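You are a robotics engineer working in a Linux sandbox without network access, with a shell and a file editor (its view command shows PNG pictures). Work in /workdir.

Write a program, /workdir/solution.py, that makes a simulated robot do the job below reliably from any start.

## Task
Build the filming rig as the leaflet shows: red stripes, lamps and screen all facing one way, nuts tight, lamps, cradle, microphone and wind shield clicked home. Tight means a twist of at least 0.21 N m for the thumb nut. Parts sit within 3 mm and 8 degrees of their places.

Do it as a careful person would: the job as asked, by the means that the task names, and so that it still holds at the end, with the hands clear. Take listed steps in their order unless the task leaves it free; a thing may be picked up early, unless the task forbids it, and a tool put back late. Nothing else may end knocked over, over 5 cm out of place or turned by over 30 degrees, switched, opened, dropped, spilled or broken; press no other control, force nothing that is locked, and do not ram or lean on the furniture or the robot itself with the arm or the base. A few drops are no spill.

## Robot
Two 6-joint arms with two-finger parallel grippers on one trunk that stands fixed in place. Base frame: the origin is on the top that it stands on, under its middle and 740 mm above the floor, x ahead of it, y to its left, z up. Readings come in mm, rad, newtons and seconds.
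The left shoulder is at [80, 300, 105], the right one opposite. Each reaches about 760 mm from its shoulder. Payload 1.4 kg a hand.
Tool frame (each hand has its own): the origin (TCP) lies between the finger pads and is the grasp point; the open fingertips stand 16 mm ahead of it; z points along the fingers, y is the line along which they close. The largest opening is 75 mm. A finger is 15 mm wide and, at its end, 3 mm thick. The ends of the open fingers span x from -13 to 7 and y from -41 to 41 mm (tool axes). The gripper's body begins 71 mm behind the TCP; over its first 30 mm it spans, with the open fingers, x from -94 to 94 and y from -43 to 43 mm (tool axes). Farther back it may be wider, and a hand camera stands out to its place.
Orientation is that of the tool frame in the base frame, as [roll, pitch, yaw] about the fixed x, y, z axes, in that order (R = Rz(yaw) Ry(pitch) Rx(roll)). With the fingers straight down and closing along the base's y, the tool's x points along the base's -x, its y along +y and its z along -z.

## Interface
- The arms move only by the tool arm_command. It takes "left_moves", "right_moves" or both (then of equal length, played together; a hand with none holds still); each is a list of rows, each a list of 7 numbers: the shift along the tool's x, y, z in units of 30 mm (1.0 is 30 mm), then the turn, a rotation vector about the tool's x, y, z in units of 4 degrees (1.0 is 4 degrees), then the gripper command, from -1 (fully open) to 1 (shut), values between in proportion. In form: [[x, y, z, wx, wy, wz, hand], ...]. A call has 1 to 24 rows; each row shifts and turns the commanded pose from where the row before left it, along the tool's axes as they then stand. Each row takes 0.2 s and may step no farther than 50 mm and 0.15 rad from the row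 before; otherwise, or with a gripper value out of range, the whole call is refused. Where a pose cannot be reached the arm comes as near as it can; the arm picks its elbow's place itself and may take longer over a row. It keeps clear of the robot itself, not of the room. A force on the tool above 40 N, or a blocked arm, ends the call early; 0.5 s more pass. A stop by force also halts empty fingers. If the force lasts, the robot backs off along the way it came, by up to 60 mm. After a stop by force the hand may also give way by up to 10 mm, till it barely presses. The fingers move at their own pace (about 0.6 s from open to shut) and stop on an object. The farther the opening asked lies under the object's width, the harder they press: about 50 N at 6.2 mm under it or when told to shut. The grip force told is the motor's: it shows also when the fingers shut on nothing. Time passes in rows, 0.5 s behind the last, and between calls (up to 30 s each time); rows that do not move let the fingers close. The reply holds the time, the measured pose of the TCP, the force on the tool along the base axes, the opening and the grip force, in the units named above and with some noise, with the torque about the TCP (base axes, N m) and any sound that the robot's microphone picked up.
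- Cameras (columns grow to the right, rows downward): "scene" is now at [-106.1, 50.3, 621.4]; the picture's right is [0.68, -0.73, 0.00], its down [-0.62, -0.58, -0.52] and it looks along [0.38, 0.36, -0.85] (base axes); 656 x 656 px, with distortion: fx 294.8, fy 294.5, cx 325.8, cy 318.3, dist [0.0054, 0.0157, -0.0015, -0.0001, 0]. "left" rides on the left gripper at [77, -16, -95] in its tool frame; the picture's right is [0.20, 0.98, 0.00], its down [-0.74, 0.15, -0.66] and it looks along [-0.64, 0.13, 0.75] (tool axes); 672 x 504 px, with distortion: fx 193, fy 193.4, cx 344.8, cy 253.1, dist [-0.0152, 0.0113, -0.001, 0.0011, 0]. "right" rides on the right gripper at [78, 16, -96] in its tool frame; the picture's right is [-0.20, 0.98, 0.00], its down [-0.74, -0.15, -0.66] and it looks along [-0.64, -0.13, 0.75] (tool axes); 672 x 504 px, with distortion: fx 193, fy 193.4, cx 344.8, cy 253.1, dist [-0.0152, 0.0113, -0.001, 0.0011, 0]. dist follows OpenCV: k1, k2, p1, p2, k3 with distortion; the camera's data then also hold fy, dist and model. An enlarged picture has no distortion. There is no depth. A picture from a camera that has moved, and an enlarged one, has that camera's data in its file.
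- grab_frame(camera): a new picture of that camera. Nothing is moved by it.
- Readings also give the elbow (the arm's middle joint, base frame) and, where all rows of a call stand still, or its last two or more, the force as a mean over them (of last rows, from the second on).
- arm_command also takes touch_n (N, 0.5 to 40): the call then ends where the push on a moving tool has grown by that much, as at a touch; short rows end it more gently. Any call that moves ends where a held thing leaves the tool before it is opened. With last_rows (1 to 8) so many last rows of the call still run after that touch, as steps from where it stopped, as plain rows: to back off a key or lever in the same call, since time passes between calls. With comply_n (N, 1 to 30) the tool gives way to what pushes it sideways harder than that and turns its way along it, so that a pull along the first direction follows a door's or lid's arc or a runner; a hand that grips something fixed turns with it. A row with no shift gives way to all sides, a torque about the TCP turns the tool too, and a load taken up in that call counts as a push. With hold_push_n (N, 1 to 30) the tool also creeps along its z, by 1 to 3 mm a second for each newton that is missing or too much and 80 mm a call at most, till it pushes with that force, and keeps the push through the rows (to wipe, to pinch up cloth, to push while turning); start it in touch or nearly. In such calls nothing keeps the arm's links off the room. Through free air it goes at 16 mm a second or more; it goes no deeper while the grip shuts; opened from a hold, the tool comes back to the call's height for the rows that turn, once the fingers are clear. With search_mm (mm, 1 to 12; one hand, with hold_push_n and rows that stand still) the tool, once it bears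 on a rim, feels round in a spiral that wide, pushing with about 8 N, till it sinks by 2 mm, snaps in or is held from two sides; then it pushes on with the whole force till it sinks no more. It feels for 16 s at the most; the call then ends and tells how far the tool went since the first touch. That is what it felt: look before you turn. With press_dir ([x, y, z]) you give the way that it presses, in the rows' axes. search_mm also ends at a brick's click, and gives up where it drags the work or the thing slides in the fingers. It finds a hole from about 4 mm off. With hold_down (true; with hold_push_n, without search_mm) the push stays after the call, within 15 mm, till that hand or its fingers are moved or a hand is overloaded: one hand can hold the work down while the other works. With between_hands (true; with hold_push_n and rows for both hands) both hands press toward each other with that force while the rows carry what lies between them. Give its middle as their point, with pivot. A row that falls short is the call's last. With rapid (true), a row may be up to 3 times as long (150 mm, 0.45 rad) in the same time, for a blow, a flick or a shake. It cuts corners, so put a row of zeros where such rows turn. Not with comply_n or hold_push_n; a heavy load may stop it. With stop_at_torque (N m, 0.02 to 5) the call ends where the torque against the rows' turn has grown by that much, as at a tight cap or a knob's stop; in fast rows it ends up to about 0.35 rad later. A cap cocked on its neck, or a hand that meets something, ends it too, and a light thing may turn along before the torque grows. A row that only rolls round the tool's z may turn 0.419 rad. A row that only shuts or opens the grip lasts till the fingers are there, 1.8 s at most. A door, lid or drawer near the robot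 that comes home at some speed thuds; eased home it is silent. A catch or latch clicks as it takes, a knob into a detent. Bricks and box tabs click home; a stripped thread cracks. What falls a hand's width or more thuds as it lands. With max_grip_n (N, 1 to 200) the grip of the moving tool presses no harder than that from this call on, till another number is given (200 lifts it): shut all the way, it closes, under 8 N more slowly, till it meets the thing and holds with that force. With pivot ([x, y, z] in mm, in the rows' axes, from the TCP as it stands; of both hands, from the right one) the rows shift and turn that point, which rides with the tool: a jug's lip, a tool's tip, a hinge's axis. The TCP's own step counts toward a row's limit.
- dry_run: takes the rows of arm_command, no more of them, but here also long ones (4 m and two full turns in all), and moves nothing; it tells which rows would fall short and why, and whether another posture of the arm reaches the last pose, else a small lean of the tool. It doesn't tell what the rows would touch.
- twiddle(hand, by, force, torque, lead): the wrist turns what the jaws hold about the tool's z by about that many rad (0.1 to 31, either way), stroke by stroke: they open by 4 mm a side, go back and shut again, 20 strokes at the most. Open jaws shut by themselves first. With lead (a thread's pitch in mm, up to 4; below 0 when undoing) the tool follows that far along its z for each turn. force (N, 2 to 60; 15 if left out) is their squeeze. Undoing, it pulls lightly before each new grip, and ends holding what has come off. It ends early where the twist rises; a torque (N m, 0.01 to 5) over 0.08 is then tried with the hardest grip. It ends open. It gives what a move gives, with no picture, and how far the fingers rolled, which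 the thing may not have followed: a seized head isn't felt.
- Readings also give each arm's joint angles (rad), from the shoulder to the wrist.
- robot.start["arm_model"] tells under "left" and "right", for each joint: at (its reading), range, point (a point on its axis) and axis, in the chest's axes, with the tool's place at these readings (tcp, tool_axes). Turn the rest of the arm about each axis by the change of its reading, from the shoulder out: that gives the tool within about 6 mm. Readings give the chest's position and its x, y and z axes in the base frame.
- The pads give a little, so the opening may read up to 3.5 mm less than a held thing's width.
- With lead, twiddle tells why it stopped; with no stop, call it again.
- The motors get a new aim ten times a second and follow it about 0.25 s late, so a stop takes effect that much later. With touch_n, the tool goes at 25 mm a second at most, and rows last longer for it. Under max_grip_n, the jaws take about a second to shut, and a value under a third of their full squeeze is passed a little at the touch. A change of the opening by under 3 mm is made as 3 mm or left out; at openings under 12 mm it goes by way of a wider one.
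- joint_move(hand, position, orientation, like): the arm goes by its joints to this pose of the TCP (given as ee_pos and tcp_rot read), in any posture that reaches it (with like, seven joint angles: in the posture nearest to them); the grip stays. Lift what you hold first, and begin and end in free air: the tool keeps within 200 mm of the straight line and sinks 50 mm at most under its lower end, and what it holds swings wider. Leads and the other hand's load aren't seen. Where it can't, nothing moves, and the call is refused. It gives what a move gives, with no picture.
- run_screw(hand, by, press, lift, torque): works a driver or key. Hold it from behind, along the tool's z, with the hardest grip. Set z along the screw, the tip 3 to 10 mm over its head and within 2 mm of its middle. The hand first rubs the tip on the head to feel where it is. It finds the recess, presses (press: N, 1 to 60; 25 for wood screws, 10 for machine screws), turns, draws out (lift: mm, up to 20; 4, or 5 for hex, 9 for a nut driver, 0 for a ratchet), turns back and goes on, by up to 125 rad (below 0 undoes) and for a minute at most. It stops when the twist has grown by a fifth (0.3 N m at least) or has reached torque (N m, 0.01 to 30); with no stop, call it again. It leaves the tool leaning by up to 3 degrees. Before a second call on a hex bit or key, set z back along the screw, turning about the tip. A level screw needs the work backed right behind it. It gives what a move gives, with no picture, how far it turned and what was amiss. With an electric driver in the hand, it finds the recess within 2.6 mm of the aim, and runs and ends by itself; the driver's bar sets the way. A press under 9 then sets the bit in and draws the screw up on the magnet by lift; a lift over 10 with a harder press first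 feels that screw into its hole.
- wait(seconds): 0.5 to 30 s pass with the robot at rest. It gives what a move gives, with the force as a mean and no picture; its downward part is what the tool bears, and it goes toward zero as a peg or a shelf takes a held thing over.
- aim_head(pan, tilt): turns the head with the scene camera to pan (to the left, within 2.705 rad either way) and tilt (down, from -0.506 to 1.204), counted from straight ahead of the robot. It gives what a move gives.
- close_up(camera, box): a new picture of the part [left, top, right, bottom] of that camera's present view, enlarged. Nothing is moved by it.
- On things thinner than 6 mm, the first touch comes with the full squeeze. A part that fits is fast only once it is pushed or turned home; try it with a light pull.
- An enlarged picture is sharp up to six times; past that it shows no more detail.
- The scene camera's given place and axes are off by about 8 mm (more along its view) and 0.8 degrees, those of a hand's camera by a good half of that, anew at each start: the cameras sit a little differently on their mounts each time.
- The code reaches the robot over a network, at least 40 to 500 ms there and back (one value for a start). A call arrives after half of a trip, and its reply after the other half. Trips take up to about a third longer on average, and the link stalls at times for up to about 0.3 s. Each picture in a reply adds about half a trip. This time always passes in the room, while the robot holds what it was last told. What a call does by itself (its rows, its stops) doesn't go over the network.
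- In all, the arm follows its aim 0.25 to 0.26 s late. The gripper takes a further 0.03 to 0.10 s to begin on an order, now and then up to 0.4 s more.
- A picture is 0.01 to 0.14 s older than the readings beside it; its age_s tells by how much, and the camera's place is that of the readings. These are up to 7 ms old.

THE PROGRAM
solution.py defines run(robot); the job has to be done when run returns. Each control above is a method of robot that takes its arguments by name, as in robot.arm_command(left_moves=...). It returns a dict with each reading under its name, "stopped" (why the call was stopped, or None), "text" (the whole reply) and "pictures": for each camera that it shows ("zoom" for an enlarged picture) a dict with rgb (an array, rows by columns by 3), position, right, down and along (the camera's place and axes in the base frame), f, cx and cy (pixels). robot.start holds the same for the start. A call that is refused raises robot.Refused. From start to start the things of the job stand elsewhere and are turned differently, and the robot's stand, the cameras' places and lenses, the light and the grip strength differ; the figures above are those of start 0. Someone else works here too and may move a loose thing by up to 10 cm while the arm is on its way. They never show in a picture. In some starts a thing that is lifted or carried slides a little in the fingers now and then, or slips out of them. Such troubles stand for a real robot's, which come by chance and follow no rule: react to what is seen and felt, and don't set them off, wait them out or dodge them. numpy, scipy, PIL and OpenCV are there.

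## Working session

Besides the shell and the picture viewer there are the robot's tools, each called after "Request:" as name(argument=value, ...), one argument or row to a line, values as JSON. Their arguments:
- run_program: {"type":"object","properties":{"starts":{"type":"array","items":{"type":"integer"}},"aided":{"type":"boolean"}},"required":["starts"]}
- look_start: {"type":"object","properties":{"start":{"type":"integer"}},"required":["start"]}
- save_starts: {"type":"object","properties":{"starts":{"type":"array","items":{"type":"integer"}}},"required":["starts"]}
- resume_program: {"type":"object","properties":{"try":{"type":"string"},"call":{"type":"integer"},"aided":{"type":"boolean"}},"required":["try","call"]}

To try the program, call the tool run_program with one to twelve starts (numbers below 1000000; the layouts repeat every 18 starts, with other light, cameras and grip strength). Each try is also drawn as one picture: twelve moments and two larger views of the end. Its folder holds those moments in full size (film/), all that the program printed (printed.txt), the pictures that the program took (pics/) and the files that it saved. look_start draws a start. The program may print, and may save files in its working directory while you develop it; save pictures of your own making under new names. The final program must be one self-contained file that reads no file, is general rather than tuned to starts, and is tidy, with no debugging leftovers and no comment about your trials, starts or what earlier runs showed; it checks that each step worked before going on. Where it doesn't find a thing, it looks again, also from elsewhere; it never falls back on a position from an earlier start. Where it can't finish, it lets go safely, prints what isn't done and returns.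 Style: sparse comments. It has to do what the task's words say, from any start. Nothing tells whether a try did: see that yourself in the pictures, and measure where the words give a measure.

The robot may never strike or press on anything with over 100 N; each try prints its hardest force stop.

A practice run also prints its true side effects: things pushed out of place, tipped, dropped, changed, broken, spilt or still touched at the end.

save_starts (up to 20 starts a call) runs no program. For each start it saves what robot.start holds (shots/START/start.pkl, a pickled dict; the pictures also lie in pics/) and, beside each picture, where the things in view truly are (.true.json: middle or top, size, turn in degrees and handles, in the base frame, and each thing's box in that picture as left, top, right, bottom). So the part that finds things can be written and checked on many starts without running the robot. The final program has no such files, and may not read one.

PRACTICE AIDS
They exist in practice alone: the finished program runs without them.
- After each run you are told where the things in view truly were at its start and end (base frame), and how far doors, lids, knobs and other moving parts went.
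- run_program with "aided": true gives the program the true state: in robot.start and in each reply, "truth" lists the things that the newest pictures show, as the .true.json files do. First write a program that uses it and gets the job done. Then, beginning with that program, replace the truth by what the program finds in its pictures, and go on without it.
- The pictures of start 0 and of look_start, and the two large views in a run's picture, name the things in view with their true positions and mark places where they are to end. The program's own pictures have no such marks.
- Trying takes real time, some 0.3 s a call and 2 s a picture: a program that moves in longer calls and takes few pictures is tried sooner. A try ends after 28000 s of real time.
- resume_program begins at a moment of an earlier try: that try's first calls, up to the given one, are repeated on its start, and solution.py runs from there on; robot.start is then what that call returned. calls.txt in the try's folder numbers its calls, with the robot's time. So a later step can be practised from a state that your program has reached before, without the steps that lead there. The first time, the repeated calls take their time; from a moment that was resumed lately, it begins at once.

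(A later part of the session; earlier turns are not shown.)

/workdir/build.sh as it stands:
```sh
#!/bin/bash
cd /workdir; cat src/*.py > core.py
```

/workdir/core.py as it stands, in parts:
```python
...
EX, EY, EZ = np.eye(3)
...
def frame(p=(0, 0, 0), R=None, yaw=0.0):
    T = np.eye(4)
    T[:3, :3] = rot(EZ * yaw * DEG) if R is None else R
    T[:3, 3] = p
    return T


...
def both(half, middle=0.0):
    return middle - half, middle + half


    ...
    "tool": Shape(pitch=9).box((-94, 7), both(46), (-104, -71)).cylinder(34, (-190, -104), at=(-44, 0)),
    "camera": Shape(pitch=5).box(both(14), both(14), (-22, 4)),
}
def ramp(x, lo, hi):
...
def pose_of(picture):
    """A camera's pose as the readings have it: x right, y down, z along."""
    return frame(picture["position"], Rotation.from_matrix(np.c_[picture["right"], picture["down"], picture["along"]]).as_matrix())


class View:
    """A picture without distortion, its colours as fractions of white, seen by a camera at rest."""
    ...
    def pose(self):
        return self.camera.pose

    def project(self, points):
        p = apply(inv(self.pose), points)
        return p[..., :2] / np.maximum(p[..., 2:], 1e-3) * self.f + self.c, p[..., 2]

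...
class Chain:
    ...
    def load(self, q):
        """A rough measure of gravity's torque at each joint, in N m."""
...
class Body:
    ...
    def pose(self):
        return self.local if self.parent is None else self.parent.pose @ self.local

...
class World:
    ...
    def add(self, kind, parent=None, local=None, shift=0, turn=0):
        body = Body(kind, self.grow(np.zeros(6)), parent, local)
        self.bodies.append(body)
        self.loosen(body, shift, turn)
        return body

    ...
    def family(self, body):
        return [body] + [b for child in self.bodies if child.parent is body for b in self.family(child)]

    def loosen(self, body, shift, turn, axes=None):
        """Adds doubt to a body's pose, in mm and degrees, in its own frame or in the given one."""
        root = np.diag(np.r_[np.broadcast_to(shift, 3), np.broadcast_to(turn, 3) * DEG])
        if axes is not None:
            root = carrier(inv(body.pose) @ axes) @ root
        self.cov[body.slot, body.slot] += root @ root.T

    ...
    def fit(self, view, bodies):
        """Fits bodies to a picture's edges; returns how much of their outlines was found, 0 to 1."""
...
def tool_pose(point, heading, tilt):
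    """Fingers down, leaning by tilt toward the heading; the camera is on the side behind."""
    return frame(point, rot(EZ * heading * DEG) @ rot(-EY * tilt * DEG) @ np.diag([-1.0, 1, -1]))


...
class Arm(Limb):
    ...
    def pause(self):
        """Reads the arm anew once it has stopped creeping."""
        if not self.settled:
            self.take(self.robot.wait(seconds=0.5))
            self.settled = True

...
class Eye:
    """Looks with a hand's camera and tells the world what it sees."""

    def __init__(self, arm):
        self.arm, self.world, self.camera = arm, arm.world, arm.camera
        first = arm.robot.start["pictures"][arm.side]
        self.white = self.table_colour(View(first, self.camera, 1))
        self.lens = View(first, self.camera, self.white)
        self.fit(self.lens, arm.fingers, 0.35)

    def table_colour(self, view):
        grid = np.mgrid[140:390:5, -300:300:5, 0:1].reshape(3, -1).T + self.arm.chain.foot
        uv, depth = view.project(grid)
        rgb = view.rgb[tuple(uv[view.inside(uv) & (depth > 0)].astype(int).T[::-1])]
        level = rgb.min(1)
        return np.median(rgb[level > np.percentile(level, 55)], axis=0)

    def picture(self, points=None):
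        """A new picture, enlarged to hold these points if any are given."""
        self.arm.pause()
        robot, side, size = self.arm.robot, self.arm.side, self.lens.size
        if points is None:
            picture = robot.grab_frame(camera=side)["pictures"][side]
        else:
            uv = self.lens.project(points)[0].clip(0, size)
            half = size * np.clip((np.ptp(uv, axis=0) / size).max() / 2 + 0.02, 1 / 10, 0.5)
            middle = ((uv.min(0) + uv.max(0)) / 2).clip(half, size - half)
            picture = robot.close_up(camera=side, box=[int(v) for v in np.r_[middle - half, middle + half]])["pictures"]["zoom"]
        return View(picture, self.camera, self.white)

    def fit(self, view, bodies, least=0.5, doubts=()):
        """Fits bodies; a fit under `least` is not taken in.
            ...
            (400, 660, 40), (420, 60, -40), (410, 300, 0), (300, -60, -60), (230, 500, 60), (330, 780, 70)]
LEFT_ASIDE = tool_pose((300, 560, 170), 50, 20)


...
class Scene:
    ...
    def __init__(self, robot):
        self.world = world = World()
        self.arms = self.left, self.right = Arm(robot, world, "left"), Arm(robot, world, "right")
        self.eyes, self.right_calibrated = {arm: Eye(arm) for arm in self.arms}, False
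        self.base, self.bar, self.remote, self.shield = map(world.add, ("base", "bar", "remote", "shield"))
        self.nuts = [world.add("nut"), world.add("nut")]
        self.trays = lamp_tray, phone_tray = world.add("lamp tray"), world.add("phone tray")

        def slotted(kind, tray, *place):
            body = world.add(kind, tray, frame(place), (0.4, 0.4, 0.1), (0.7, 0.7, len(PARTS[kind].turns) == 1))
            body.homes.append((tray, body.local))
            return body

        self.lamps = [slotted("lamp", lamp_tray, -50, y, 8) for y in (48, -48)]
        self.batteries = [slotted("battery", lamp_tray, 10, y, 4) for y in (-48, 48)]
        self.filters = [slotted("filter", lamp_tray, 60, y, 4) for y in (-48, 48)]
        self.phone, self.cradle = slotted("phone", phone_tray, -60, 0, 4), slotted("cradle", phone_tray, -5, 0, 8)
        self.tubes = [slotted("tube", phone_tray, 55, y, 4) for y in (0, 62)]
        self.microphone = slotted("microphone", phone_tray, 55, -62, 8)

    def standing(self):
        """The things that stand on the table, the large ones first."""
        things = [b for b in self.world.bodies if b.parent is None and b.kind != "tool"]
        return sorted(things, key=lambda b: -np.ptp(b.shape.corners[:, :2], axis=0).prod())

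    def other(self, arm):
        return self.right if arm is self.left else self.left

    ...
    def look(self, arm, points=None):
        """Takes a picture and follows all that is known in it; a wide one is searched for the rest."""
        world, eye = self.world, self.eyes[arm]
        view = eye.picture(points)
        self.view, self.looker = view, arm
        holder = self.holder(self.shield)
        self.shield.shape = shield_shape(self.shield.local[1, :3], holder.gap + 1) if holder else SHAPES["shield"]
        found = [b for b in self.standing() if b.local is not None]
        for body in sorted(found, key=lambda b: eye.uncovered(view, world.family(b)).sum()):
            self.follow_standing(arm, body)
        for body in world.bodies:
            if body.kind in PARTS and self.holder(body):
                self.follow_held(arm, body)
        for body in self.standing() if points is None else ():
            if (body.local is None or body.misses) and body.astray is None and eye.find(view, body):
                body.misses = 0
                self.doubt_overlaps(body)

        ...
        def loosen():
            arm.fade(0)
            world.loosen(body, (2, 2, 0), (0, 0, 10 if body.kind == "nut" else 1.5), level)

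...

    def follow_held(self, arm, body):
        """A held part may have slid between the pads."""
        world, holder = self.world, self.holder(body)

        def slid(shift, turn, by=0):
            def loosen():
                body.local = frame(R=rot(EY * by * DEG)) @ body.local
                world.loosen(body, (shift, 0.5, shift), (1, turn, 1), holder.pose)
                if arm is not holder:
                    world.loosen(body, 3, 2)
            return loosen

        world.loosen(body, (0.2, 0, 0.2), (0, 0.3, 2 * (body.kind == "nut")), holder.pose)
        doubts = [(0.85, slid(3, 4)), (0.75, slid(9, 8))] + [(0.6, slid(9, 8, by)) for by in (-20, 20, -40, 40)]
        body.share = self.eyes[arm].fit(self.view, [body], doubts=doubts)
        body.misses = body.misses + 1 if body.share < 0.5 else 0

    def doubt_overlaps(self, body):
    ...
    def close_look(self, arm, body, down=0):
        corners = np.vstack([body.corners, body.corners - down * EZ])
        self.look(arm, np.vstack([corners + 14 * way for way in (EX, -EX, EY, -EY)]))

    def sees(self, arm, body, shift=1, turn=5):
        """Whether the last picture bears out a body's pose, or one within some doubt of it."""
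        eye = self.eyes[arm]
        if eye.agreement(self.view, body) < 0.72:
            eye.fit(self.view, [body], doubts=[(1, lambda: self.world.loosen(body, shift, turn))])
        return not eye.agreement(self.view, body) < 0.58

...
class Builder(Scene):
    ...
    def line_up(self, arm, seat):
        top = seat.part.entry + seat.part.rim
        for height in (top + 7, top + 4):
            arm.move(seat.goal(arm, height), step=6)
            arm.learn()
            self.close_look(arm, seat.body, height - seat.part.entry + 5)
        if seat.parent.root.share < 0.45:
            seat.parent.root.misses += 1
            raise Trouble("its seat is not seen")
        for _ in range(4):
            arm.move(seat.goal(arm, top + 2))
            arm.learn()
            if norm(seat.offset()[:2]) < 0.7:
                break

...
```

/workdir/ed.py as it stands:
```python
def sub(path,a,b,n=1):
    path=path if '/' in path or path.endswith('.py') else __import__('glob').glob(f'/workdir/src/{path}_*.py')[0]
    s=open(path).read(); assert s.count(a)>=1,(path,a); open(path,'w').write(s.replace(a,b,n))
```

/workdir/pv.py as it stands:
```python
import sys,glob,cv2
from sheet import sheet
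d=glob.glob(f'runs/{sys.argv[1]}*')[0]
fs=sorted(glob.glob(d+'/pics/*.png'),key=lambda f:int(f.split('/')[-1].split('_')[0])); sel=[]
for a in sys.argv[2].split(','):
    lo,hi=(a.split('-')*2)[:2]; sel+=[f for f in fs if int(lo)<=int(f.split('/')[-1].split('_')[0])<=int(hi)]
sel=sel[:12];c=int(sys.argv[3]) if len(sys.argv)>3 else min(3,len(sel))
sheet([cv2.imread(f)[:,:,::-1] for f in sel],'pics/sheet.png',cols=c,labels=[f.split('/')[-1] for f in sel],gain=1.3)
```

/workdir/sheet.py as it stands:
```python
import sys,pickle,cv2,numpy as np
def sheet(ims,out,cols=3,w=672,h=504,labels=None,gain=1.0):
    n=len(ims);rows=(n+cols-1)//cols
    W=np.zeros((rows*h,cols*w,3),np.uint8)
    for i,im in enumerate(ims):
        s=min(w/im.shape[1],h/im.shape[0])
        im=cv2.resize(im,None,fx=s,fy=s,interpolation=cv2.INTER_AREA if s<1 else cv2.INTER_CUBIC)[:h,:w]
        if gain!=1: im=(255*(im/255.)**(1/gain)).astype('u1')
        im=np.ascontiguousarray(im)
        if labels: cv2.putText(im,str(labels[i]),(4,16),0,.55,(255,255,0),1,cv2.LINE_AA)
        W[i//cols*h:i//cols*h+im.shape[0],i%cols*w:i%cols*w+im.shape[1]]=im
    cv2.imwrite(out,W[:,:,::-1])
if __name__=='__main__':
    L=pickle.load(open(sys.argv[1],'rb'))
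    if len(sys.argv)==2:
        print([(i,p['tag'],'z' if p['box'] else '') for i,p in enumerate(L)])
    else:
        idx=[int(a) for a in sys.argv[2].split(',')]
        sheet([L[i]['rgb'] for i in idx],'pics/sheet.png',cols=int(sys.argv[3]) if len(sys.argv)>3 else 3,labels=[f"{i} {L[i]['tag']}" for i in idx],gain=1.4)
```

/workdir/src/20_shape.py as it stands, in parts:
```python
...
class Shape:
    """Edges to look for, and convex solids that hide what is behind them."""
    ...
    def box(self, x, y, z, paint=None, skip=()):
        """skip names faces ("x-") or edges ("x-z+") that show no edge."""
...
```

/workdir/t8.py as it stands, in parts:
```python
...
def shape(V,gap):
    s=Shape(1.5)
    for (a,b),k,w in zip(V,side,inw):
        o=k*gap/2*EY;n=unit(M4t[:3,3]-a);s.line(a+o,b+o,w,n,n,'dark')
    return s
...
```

View /workdir/pics/sheet.png

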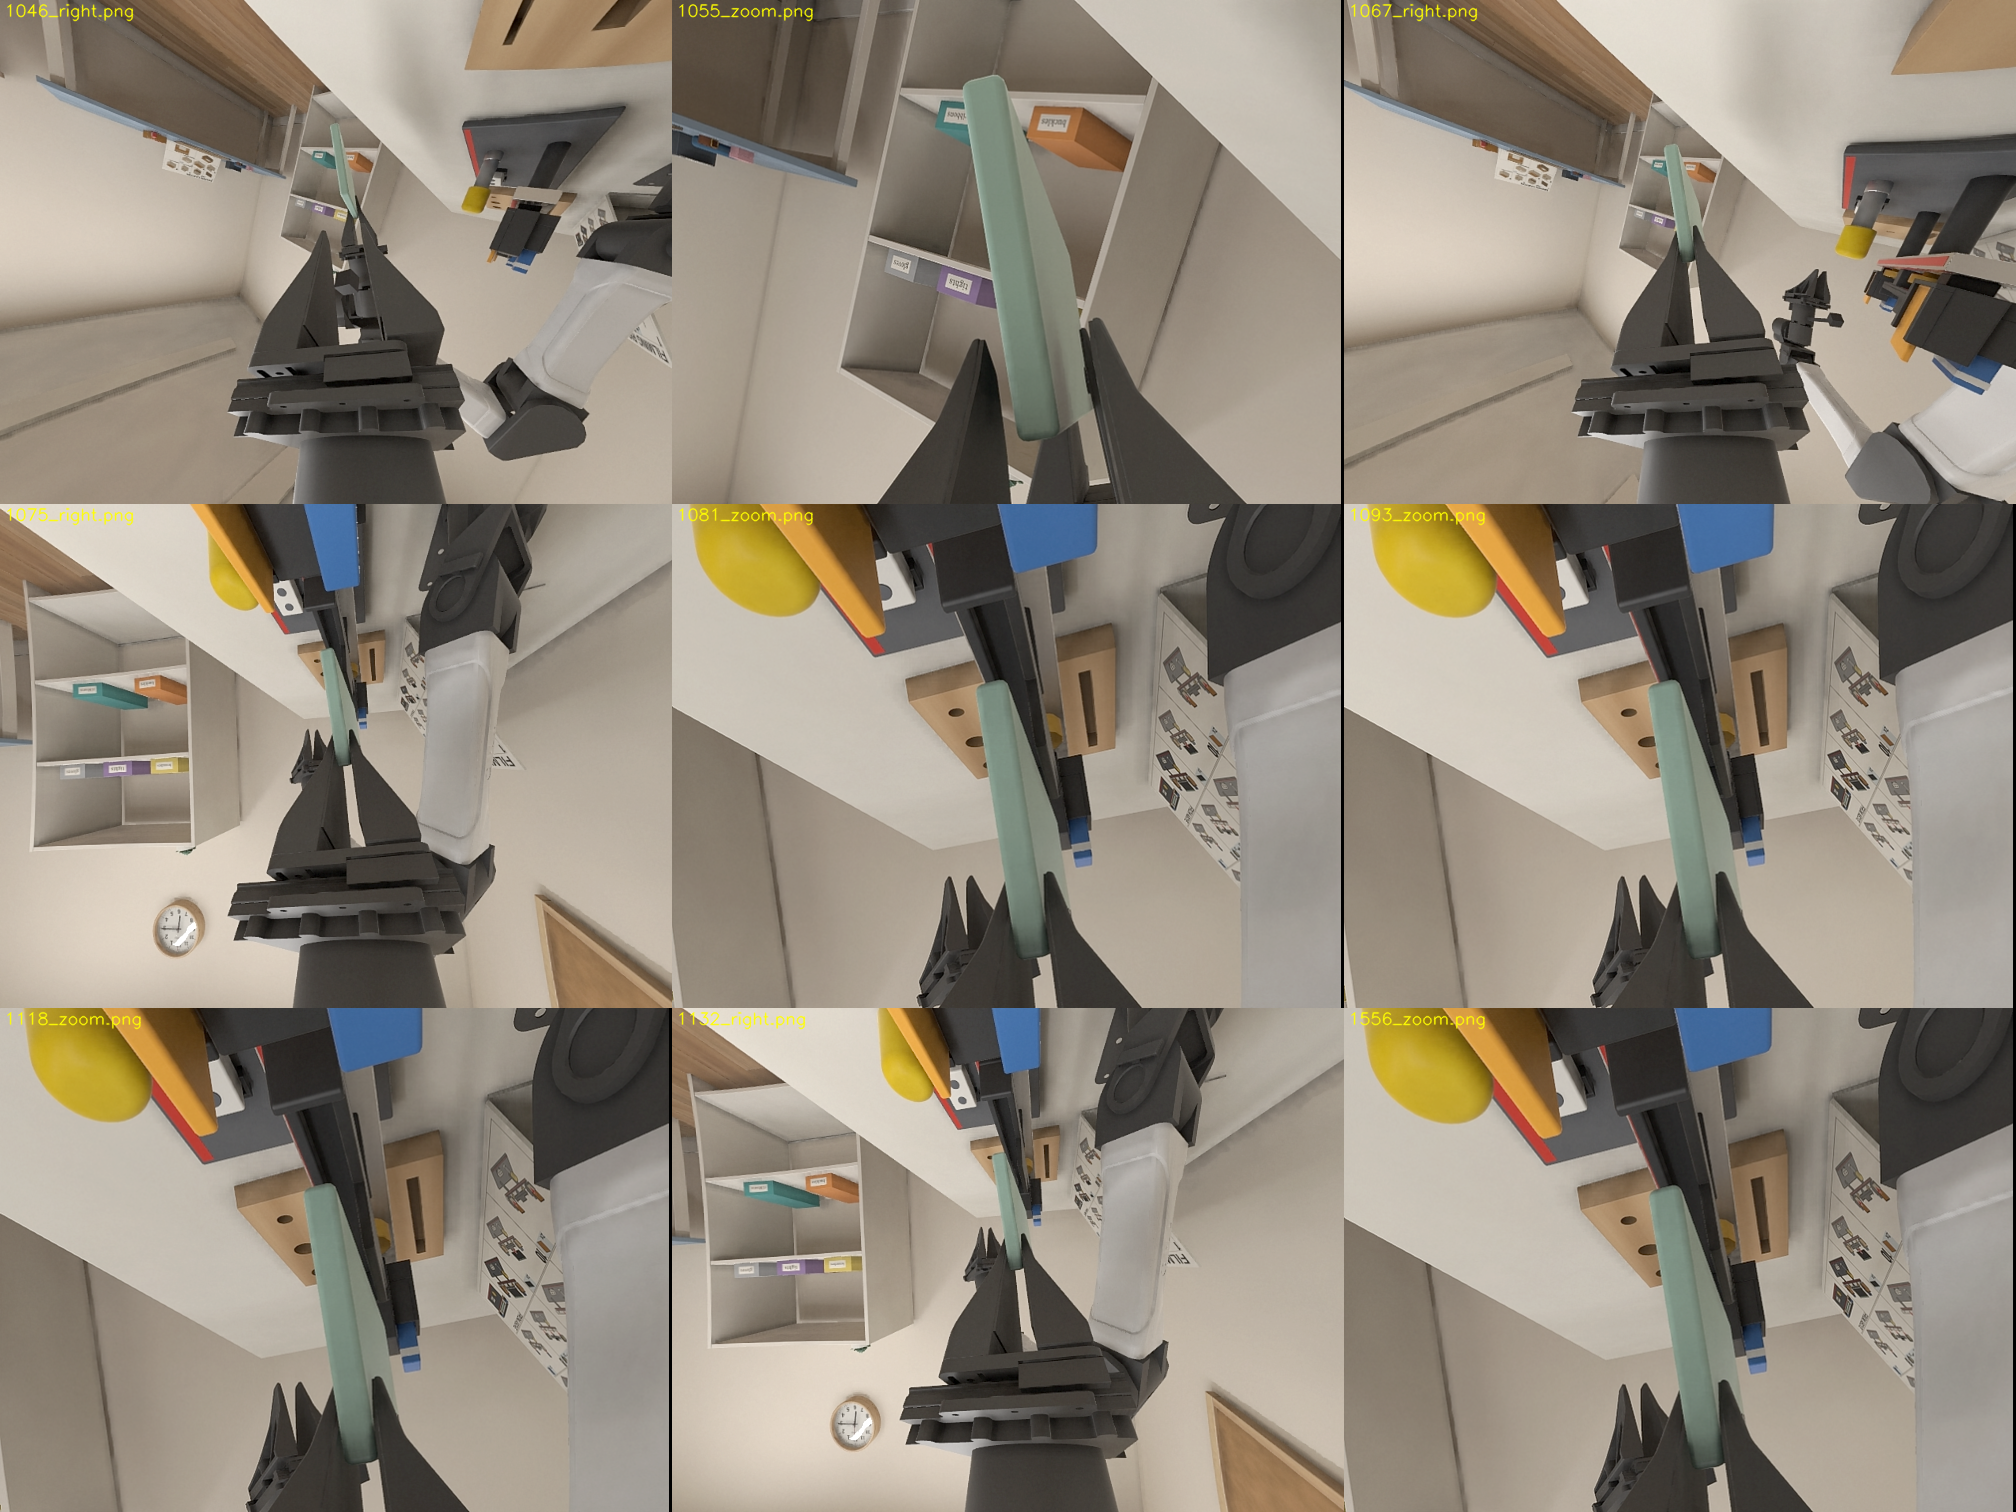

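```bash
cd /workdir && python3 pv.py 026_start17 1071,1092,1098,1110,1120,1133,1170,1216,1480 3; sed -n '1035,1060p' runs/026_start17/calls.txt | tr '\n' ';'; ls runs/026_start17/film; python3 -c "
import pickle,numpy as np
s=pickle.load(open('shots/0/start.pkl','rb')); print(np.round(np.array(s['arm_model']['left']['range'])*57.3)); print({k:(v if k!='rgb' else v.shape) for k,v in s['pictures']['scene'].items()})"
```

```text
1035 1701.2 s arm_command;1036 1702.2 s joint_move;1037 1704.0 s arm_command;1038 1705.3 s wait;1039 1706.6 s arm_command;1040 1707.8 s wait;1041 1709.8 s joint_move;1042 1711.6 s arm_command;1043 1712.9 s wait;1044 1713.2 s grab_frame;1045 1715.8 s joint_move;1046 1717.2 s arm_command;1047 1718.5 s wait;1048 1718.7 s grab_frame;1049 1720.5 s arm_command;1050 1721.8 s wait;1051 1722.1 s close_up;1052 1723.8 s arm_command;1053 1725.1 s wait;1054 1725.4 s close_up;1055 1727.0 s arm_command;1056 1728.3 s wait;1057 1730.1 s arm_command;1058 1731.7 s arm_command;1059 1733.3 s arm_command;1060 1739.0 s arm_command;00_0s.png
01_61s.png
02_109s.png
03_217s.png
04_338s.png
05_518s.png
06_718s.png
07_888s.png
08_1096s.png
09_1498s.png
10_1843s.png
11_2261s.png
[[-148.  173.]
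 [ -88.  118.]
 [   0.    0.]
 [   2.  175.]
 [ -88.   88.]
 [   2.  178.]
 [-118.  118.]]
{'position': array([-106.1,   50.3,  621.4]), 'right': array([ 0.682 , -0.7314,  0.    ]), 'down': array([-0.6239, -0.5817, -0.5219]), 'along': array([ 0.3817,  0.3559, -0.853 ]), 'f': 294.8, 'cx': 325.8, 'cy': 318.3, 'fy': 294.5, 'dist': array([ 0.0054,  0.0157, -0.0015, -0.0001,  0.    ]), 'model': 'radial', 'age_s': 0.04, 'rgb': (656, 656, 3)}
```

View /workdir/pics/sheet.png

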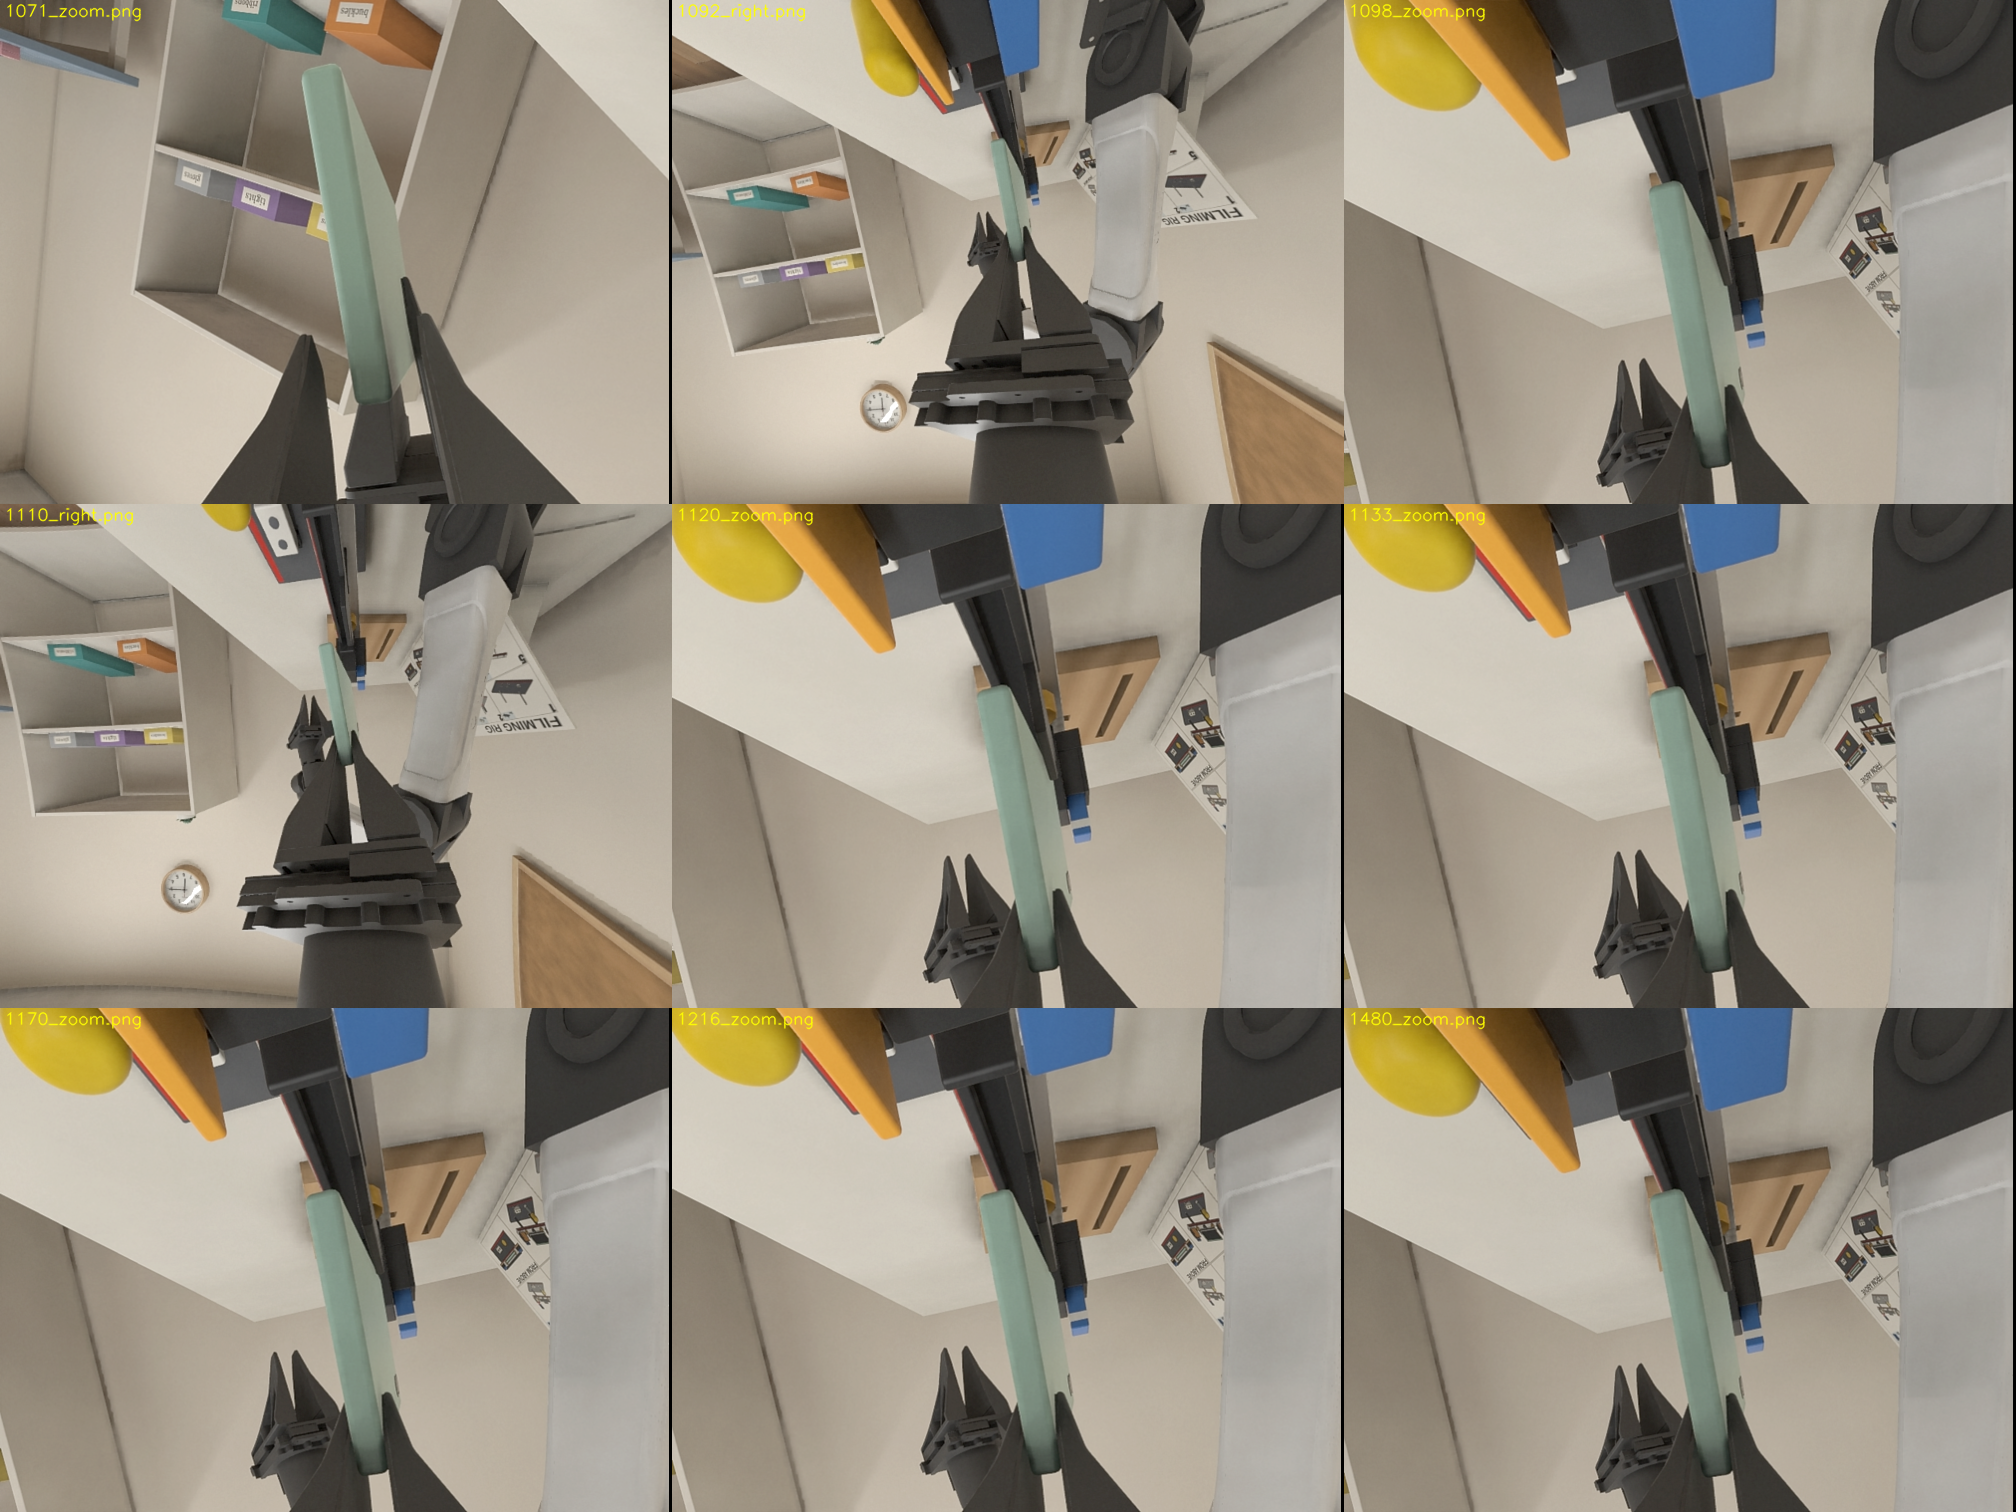

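```bash
cd /workdir && ls runs/026_start15/film; python3 - <<'E'
import cv2,glob
from sheet import sheet
fs=sorted(glob.glob('runs/026_start15/film/*'))[9:11]+sorted(glob.glob('runs/026_start17/film/*'))[10:11]
ims=[cv2.imread(f)[:,:,::-1] for f in fs]; print(ims[0].shape)
h=ims[0].shape[0]/656
sheet(ims+[im[int(230*h):int(400*h),int(200*h):int(400*h)] for im in ims],'pics/sheet.png',cols=3,w=656,h=600,gain=1.3)
E
```

```text
00_0s.png
01_53s.png
02_138s.png
03_217s.png
04_333s.png
05_647s.png
06_798s.png
07_1095s.png
08_1349s.png
09_1661s.png
10_2270s.png
11_2435s.png
(400, 640, 3)
```

View /workdir/pics/sheet.png

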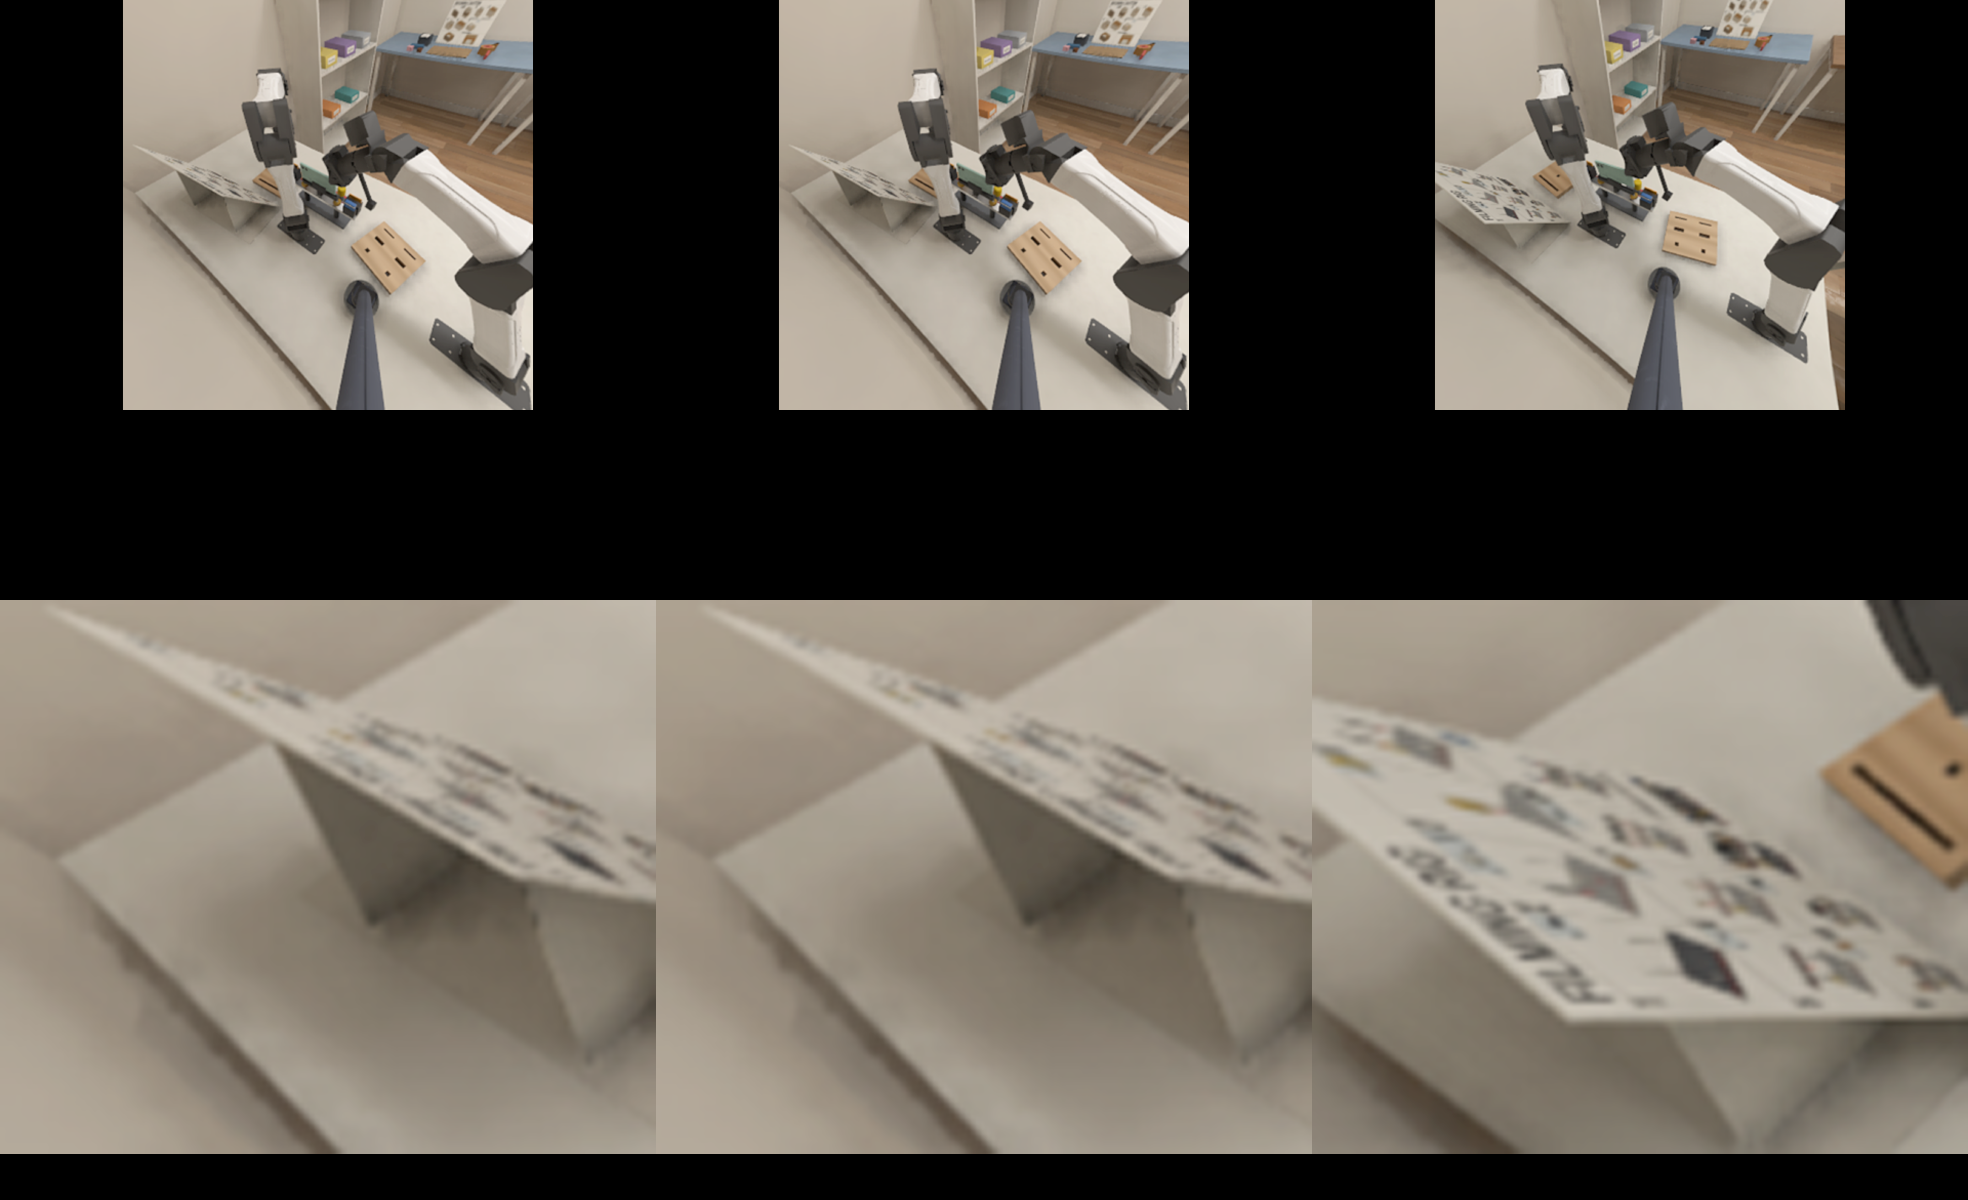

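```bash
cd /workdir && python3 - <<'E'
import pickle,glob,numpy as np
for n in range(18):
    s=pickle.load(open(f'shots/{n}/start.pkl','rb')); p=s['pictures']['scene']; print(n,p['position'],p['along'].round(2),p['f'],p['rgb'].shape[0],s['head pan, tilt'])
E
sed -n '1056,1150p' runs/026_start17/calls.txt | awk '{printf "%s %.1f %s; ",$1,$2-p,$4; p=$2}'
```

```text
0 [-106.1   50.3  621.4] [ 0.38  0.36 -0.85] 294.8 656 [0.75, 1.021]
1 [-88.5  37.6 629.3] [ 0.54  0.28 -0.79] 259.9 656 [0.483, 0.918]
2 [-100.5   38.9  618.8] [ 0.41  0.27 -0.87] 347.0 656 [0.579, 1.058]
3 [-104.8   47.7  620.6] [ 0.39  0.34 -0.86] 251.0 656 [0.712, 1.031]
4 [-98.8  37.2 619.3] [ 0.42  0.26 -0.87] 302.2 656 [0.546, 1.051]
5 [-98.6  51.  628. ] [ 0.46  0.38 -0.8 ] 260.7 656 [0.693, 0.935]
6 [-98.4  39.2 620.6] [ 0.43  0.28 -0.86] 292.6 656 [0.567, 1.031]
7 [-91.   39.1 627.4] [ 0.51  0.29 -0.81] 341.1 656 [0.515, 0.942]
8 [-87.7  43.  633.3] [ 0.55  0.33 -0.76] 243.5 656 [0.538, 0.869]
9 [-98.8  42.1 618.9] [ 0.42  0.29 -0.86] 281.1 656 [0.602, 1.03]
10 [-103.8   37.8  615.6] [ 0.37  0.25 -0.89] 333.4 656 [0.593, 1.101]
11 [-97.   41.9 623.3] [ 0.45  0.3  -0.84] 300.6 656 [0.586, 0.997]
12 [-104.5   37.   614.8] [ 0.37  0.24 -0.9 ] 270.5 656 [0.586, 1.114]
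13 [-98.   39.9 621.3] [ 0.44  0.28 -0.85] 320.3 656 [0.572, 1.023]
14 [-97.1  32.8 618.5] [ 0.43  0.23 -0.87] 326.6 656 [0.482, 1.061]
15 [-96.4  45.6 626.2] [ 0.47  0.34 -0.82] 273.2 656 [0.623, 0.958]
16 [-98.3  49.  626.9] [ 0.46  0.36 -0.81] 315.1 656 [0.67, 0.949]
17 [-92.9  37.2 624.5] [ 0.49  0.27 -0.83] 267.6 656 [0.508, 0.979]
1056 1728.3 wait; 1057 1.8 arm_command; 1058 1.6 arm_command; 1059 1.6 arm_command; 1060 5.7 arm_command; 1061 1.2 arm_command; 1062 2.0 arm_command; 1063 1.3 wait; 1064 0.3 close_up; 1065 1.7 arm_command; 1066 1.2 wait; 1067 0.3 close_up; 1068 1.7 arm_command; 1069 1.3 wait; 1070 1.0 arm_command; 1071 1.2 wait; 1072 1.3 arm_command; 1073 1.2 wait; 1074 1.0 arm_command; 1075 1.3 wait; 1076 1.8 arm_command; 1077 1.6 arm_command; 1078 1.8 arm_command; 1079 5.7 arm_command; 1080 1.2 arm_command; 1081 2.0 arm_command; 1082 1.3 wait; 1083 0.3 close_up; 1084 1.6 arm_command; 1085 1.3 wait; 1086 0.3 close_up; 1087 1.6 arm_command; 1088 1.3 wait; 1089 1.0 arm_command; 1090 1.3 wait; 1091 1.0 arm_command; 1092 1.3 wait; 1093 1.0 arm_command; 1094 1.3 wait; 1095 2.0 arm_command; 1096 5.7 arm_command; 1097 1.2 arm_command; 1098 1.6 arm_command; 1099 1.3 wait; 1100 0.3 close_up; 1101 1.6 arm_command; 1102 1.3 wait; 1103 0.3 close_up; 1104 1.6 arm_command; 1105 1.3 wait; 1106 1.0 arm_command; 1107 1.3 wait; 1108 1.0 arm_command; 1109 1.3 wait; 1110 1.5 arm_command; 1111 1.0 joint_move; 1112 2.1 arm_command; 1113 1.3 wait; 1114 1.2 arm_command; 1115 1.2 wait; 1116 2.1 joint_move; 1117 1.6 arm_command; 1118 1.3 wait; 1119 0.2 grab_frame; 1120 2.7 joint_move; 1121 1.6 arm_command; 1122 1.2 wait; 1123 0.3 grab_frame; 1124 1.8 arm_command; 1125 1.3 wait; 1126 0.3 close_up; 1127 1.7 arm_command; 1128 1.3 wait; 1129 0.3 close_up; 1130 1.6 arm_command; 1131 1.3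 wait; 1132 1.1 arm_command; 1133 1.3 wait; 1134 1.0 arm_command; 1135 1.2 wait; 1136 1.1 arm_command; 1137 1.3 wait; 1138 1.8 arm_command; 1139 1.6 arm_command; 1140 1.6 arm_command; 1141 5.7 arm_command; 1142 1.4 arm_command; 1143 2.0 arm_command; 1144 1.3 wait; 1145 0.2 close_up; 1146 1.7 arm_command; 1147 1.3 wait; 1148 0.3 close_up; 1149 1.6 arm_command; 1150 1.3 wait; 
```

```bash
cd /workdir && python3 - <<'E'
from ed import sub
sub('25','''    "camera": Shape(pitch=5).box(both(14), both(14), (-22, 4)),
''','''    **dict.fromkeys(("camera", "head"), Shape(pitch=5).box(both(14), both(14), (-22, 4))),
''')
sub('60','''    """Looks with a hand's camera and tells the world what it sees."""

    def __init__(self, arm):
        self.arm, self.world, self.camera = arm, arm.world, arm.camera
        first = arm.robot.start["pictures"][arm.side]
        self.white = self.table_colour(View(first, self.camera, 1))
        self.lens = View(first, self.camera, self.white)
        self.fit(self.lens, arm.fingers, 0.35)

    def table_colour(self, view):
        grid = np.mgrid[140:390:5, -300:300:5, 0:1].reshape(3, -1).T + self.arm.chain.foot
        uv, depth = view.project(grid)
''','''    """Looks with a camera and tells the world what it sees."""

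    def __init__(self, robot, world, name, camera):
        self.robot, self.world, self.name, self.camera = robot, world, name, camera
        first = robot.start["pictures"][name]
        self.white = self.table_colour(View(first, camera, 1))
        self.lens = View(first, camera, self.white)

    def table_colour(self, view):
        grid = np.mgrid[200:450:5, -300:300:5, 0:1].reshape(3, -1).T + view.pose[1, 3] * EY
        uv, depth = view.project(grid)
''')
sub('60','''        self.arm.pause()
        robot, side, size = self.arm.robot, self.arm.side, self.lens.size
        if points is None:
            picture = robot.grab_frame(camera=side)["pictures"][side]
''','''        for arm in self.world.limbs:
            arm.pause()
        robot, size = self.robot, self.lens.size
        if points is None:
            picture = robot.grab_frame(camera=self.name)["pictures"][self.name]
''')
sub('60','''robot.close_up(camera=side, box''','''robot.close_up(camera=self.name, box''')
sub('68','''LEFT_ASIDE = tool_pose((300, 560, 170), 50, 20)
''','''LEFT_ASIDE = tool_pose((240, 600, 180), 60, 20)


def around(points, margin):
    return np.vstack([points + margin * way for way in (EX, -EX, EY, -EY)])
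''')
sub('68','''        self.eyes, self.right_calibrated = {arm: Eye(arm) for arm in self.arms}, False
''','''        self.eyes, self.right_calibrated = {arm: Eye(robot, world, arm.side, arm.camera) for arm in self.arms}, False
        for arm, eye in self.eyes.items():
            eye.fit(eye.lens, arm.fingers, 0.35)
        self.head = Eye(robot, world, "scene", world.add("head", None, pose_of(robot.start["pictures"]["scene"]), 8, 0.8))
        world.loosen(self.head.camera, 0, (0, 0, 3), frame(self.left.chain.foot))
''')
sub('68','''b.parent is None and b.kind != "tool"]''','''b.parent is None and b.kind not in ("tool", "head")]''')
sub('68','''                self.follow_held(arm, body)
''','''                self.follow_held(eye, view, body)
''')
sub('68','''    def follow_held(self, arm, body):''','''    def follow_held(self, eye, view, body):''')
sub('68','''                if arm is not holder:
                    world.loosen(body, 3, 2)''','''                if eye is self.eyes[self.other(holder)]:
                    world.loosen(body, 3, 2)''')
sub('68','''        body.share = self.eyes[arm].fit(self.view, [body], doubts=doubts)
        body.misses = body.misses + 1 if body.share < 0.5 else 0
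''','''        body.share = eye.fit(view, [body], doubts=doubts)

    def look_with_head(self, body):
        """A second view of a part that is held over the rig."""
        world, head = self.world, self.head
        view = head.picture(around(np.vstack([body.corners, self.bar.corners, self.base.corners]), 25))
        world.loosen(head.camera, 1, 0.1)
        if head.fit(view, world.family(self.base), 0.4) >= 0.4:
            self.follow_held(head, view, body)
''')
sub('68','''        corners = np.vstack([body.corners, body.corners - down * EZ])
        self.look(arm, np.vstack([corners + 14 * way for way in (EX, -EX, EY, -EY)]))''','''        self.look(arm, around(np.vstack([body.corners, body.corners - down * EZ]), 14))''')
sub('70','''            self.close_look(arm, seat.body, height - seat.part.entry + 5)
''','''            self.close_look(arm, seat.body, height - seat.part.entry + 5)
            if seat.body is self.phone:     # the hand's camera sees it only end on
                self.look_with_head(seat.body)
''')
E
./build.sh; grep -n "misses" src/*.py | wc -l; cat old/sol_drop_024.py | head -70; ls runs | tail -14
```

```text
13
import sys; sys.path.insert(0,'/workdir')
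from dev import *
NAMES={'remote':'shutter remote','microphone':'stick microphone','shield':'wind shield','tube':'spacer tube','bar':'cross bar','nut':'thumb nut','cradle':'phone cradle','lamp':'video lamp','battery':'battery pack','filter':'warm filter','phone':'smartphone'}
START=int(os.getcwd().split('start')[-1]) if 'start' in os.getcwd() else -1
DROP={5:0,6:0,12:8}
def truth(R,b,at):
    ts=[t for t in R.last_truth if t['name']==NAMES[b.kind]]
    return min(ts,key=lambda t:norm(np.array(t['centre'][:2])-at[:2])) if ts else None
def record(B,R,b):
    at=b.astray[:3,3]; checkpoint(B,f'{b.kind} FALLEN at {at.round()}'); a=B.left
    for turn,off in ((0,0),(70,25)):
        p=at[:2]+off
        B.look_from_above(a,*p,a.bearing(at)+turn)
        B.look(a,np.array([(at[0]+i*110,at[1]+j*110,0) for i in (-1,1) for j in (-1,1)]))
        if t:=truth(R,b,at):
            c=np.array(t['centre'],float); r=norm(t['size'])/2+15
            B.look(a,np.array([c+(i*r,j*r,0) for i in (-1,1) for j in (-1,1)]))
    loud('FALLEN',b.kind,R.n,at.round(),t and (t['centre'],t.get('size'),t['yaw']))
def drop(B,R,seat,rng):
    b=seat.body; B.pick(seat); a=B.holder(b)
    end=a.joints_for(seat.goal(a,seat.part.entry+16) if seat.parent.root is B.base else a.leaned(shifted(B.base.pose,(-40,0,160))@inv(b.local),B.base.pose[:3,3]))[0]
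    path=np.array(a.route(a.q,end)); s=np.r_[0,np.cumsum([a.length(p,q) for p,q in pairwise(path)])]
    u=np.linspace(0,s[-1]*rng.uniform(0.05,0.9),20); q=np.array([np.interp(u,s,path[:,j]) for j in range(6)]).T
    a.play(q); a.target,a.lead=q[-1],np.zeros(6); a.grip(a.gap+22); B.lose(b); a.rise(30); record(B,R,b)
def run(robot):
    quiet(); R=Proxy(robot); hook(R); t0=time.time(); rng=np.random.default_rng(START); loud(os.getcwd())
    try:
        B=Builder(R); B.survey(); report(B); checkpoint(B,'survey')
        def search(self,b,last):
            b.astray=last; record(self,R,b); raise KeyError('fallen')
        Scene.search=search
        seats=list(B.steps())
        if DROP.get(START)==0: seats.append(seats.pop(5))
        for k,seat in enumerate(seats):
            STATE['seat']=seat
            if k>=DROP.get(START,99):
                STATE['seat']=None
                if seat.parent.local is None or seat.parent.root is not B.base: seat.parent,seat.place=B.base,(-40,0,130 if k>7 else 60)
                try: drop(B,R,seat,rng)
                except Trouble as e:
                    loud('drop trouble',seat.body.kind,e); B.recover(seat.body)
                    if a:=B.holder(seat.body): a.grip(70); B.lose(seat.body); a.rise(30); record(B,R,seat.body)
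                continue
            B.install(seat); checkpoint(B,f'{k} {seat.body.kind} done')
        B.park(); report(B); loud('finished')
    except Exception:
        print(traceback.format_exc()); loud(traceback.format_exc()[-200:])
    loud('calls',R.n,'pics',R.npic,'real',round(time.time()-t0))
    save(R)
024_start5
024_start6
024_start8
024_start9
025_start10
025_start13
025_start14
025_start16
025_start3
025_start7
025_start8
025_start9
026_start15
026_start17
```

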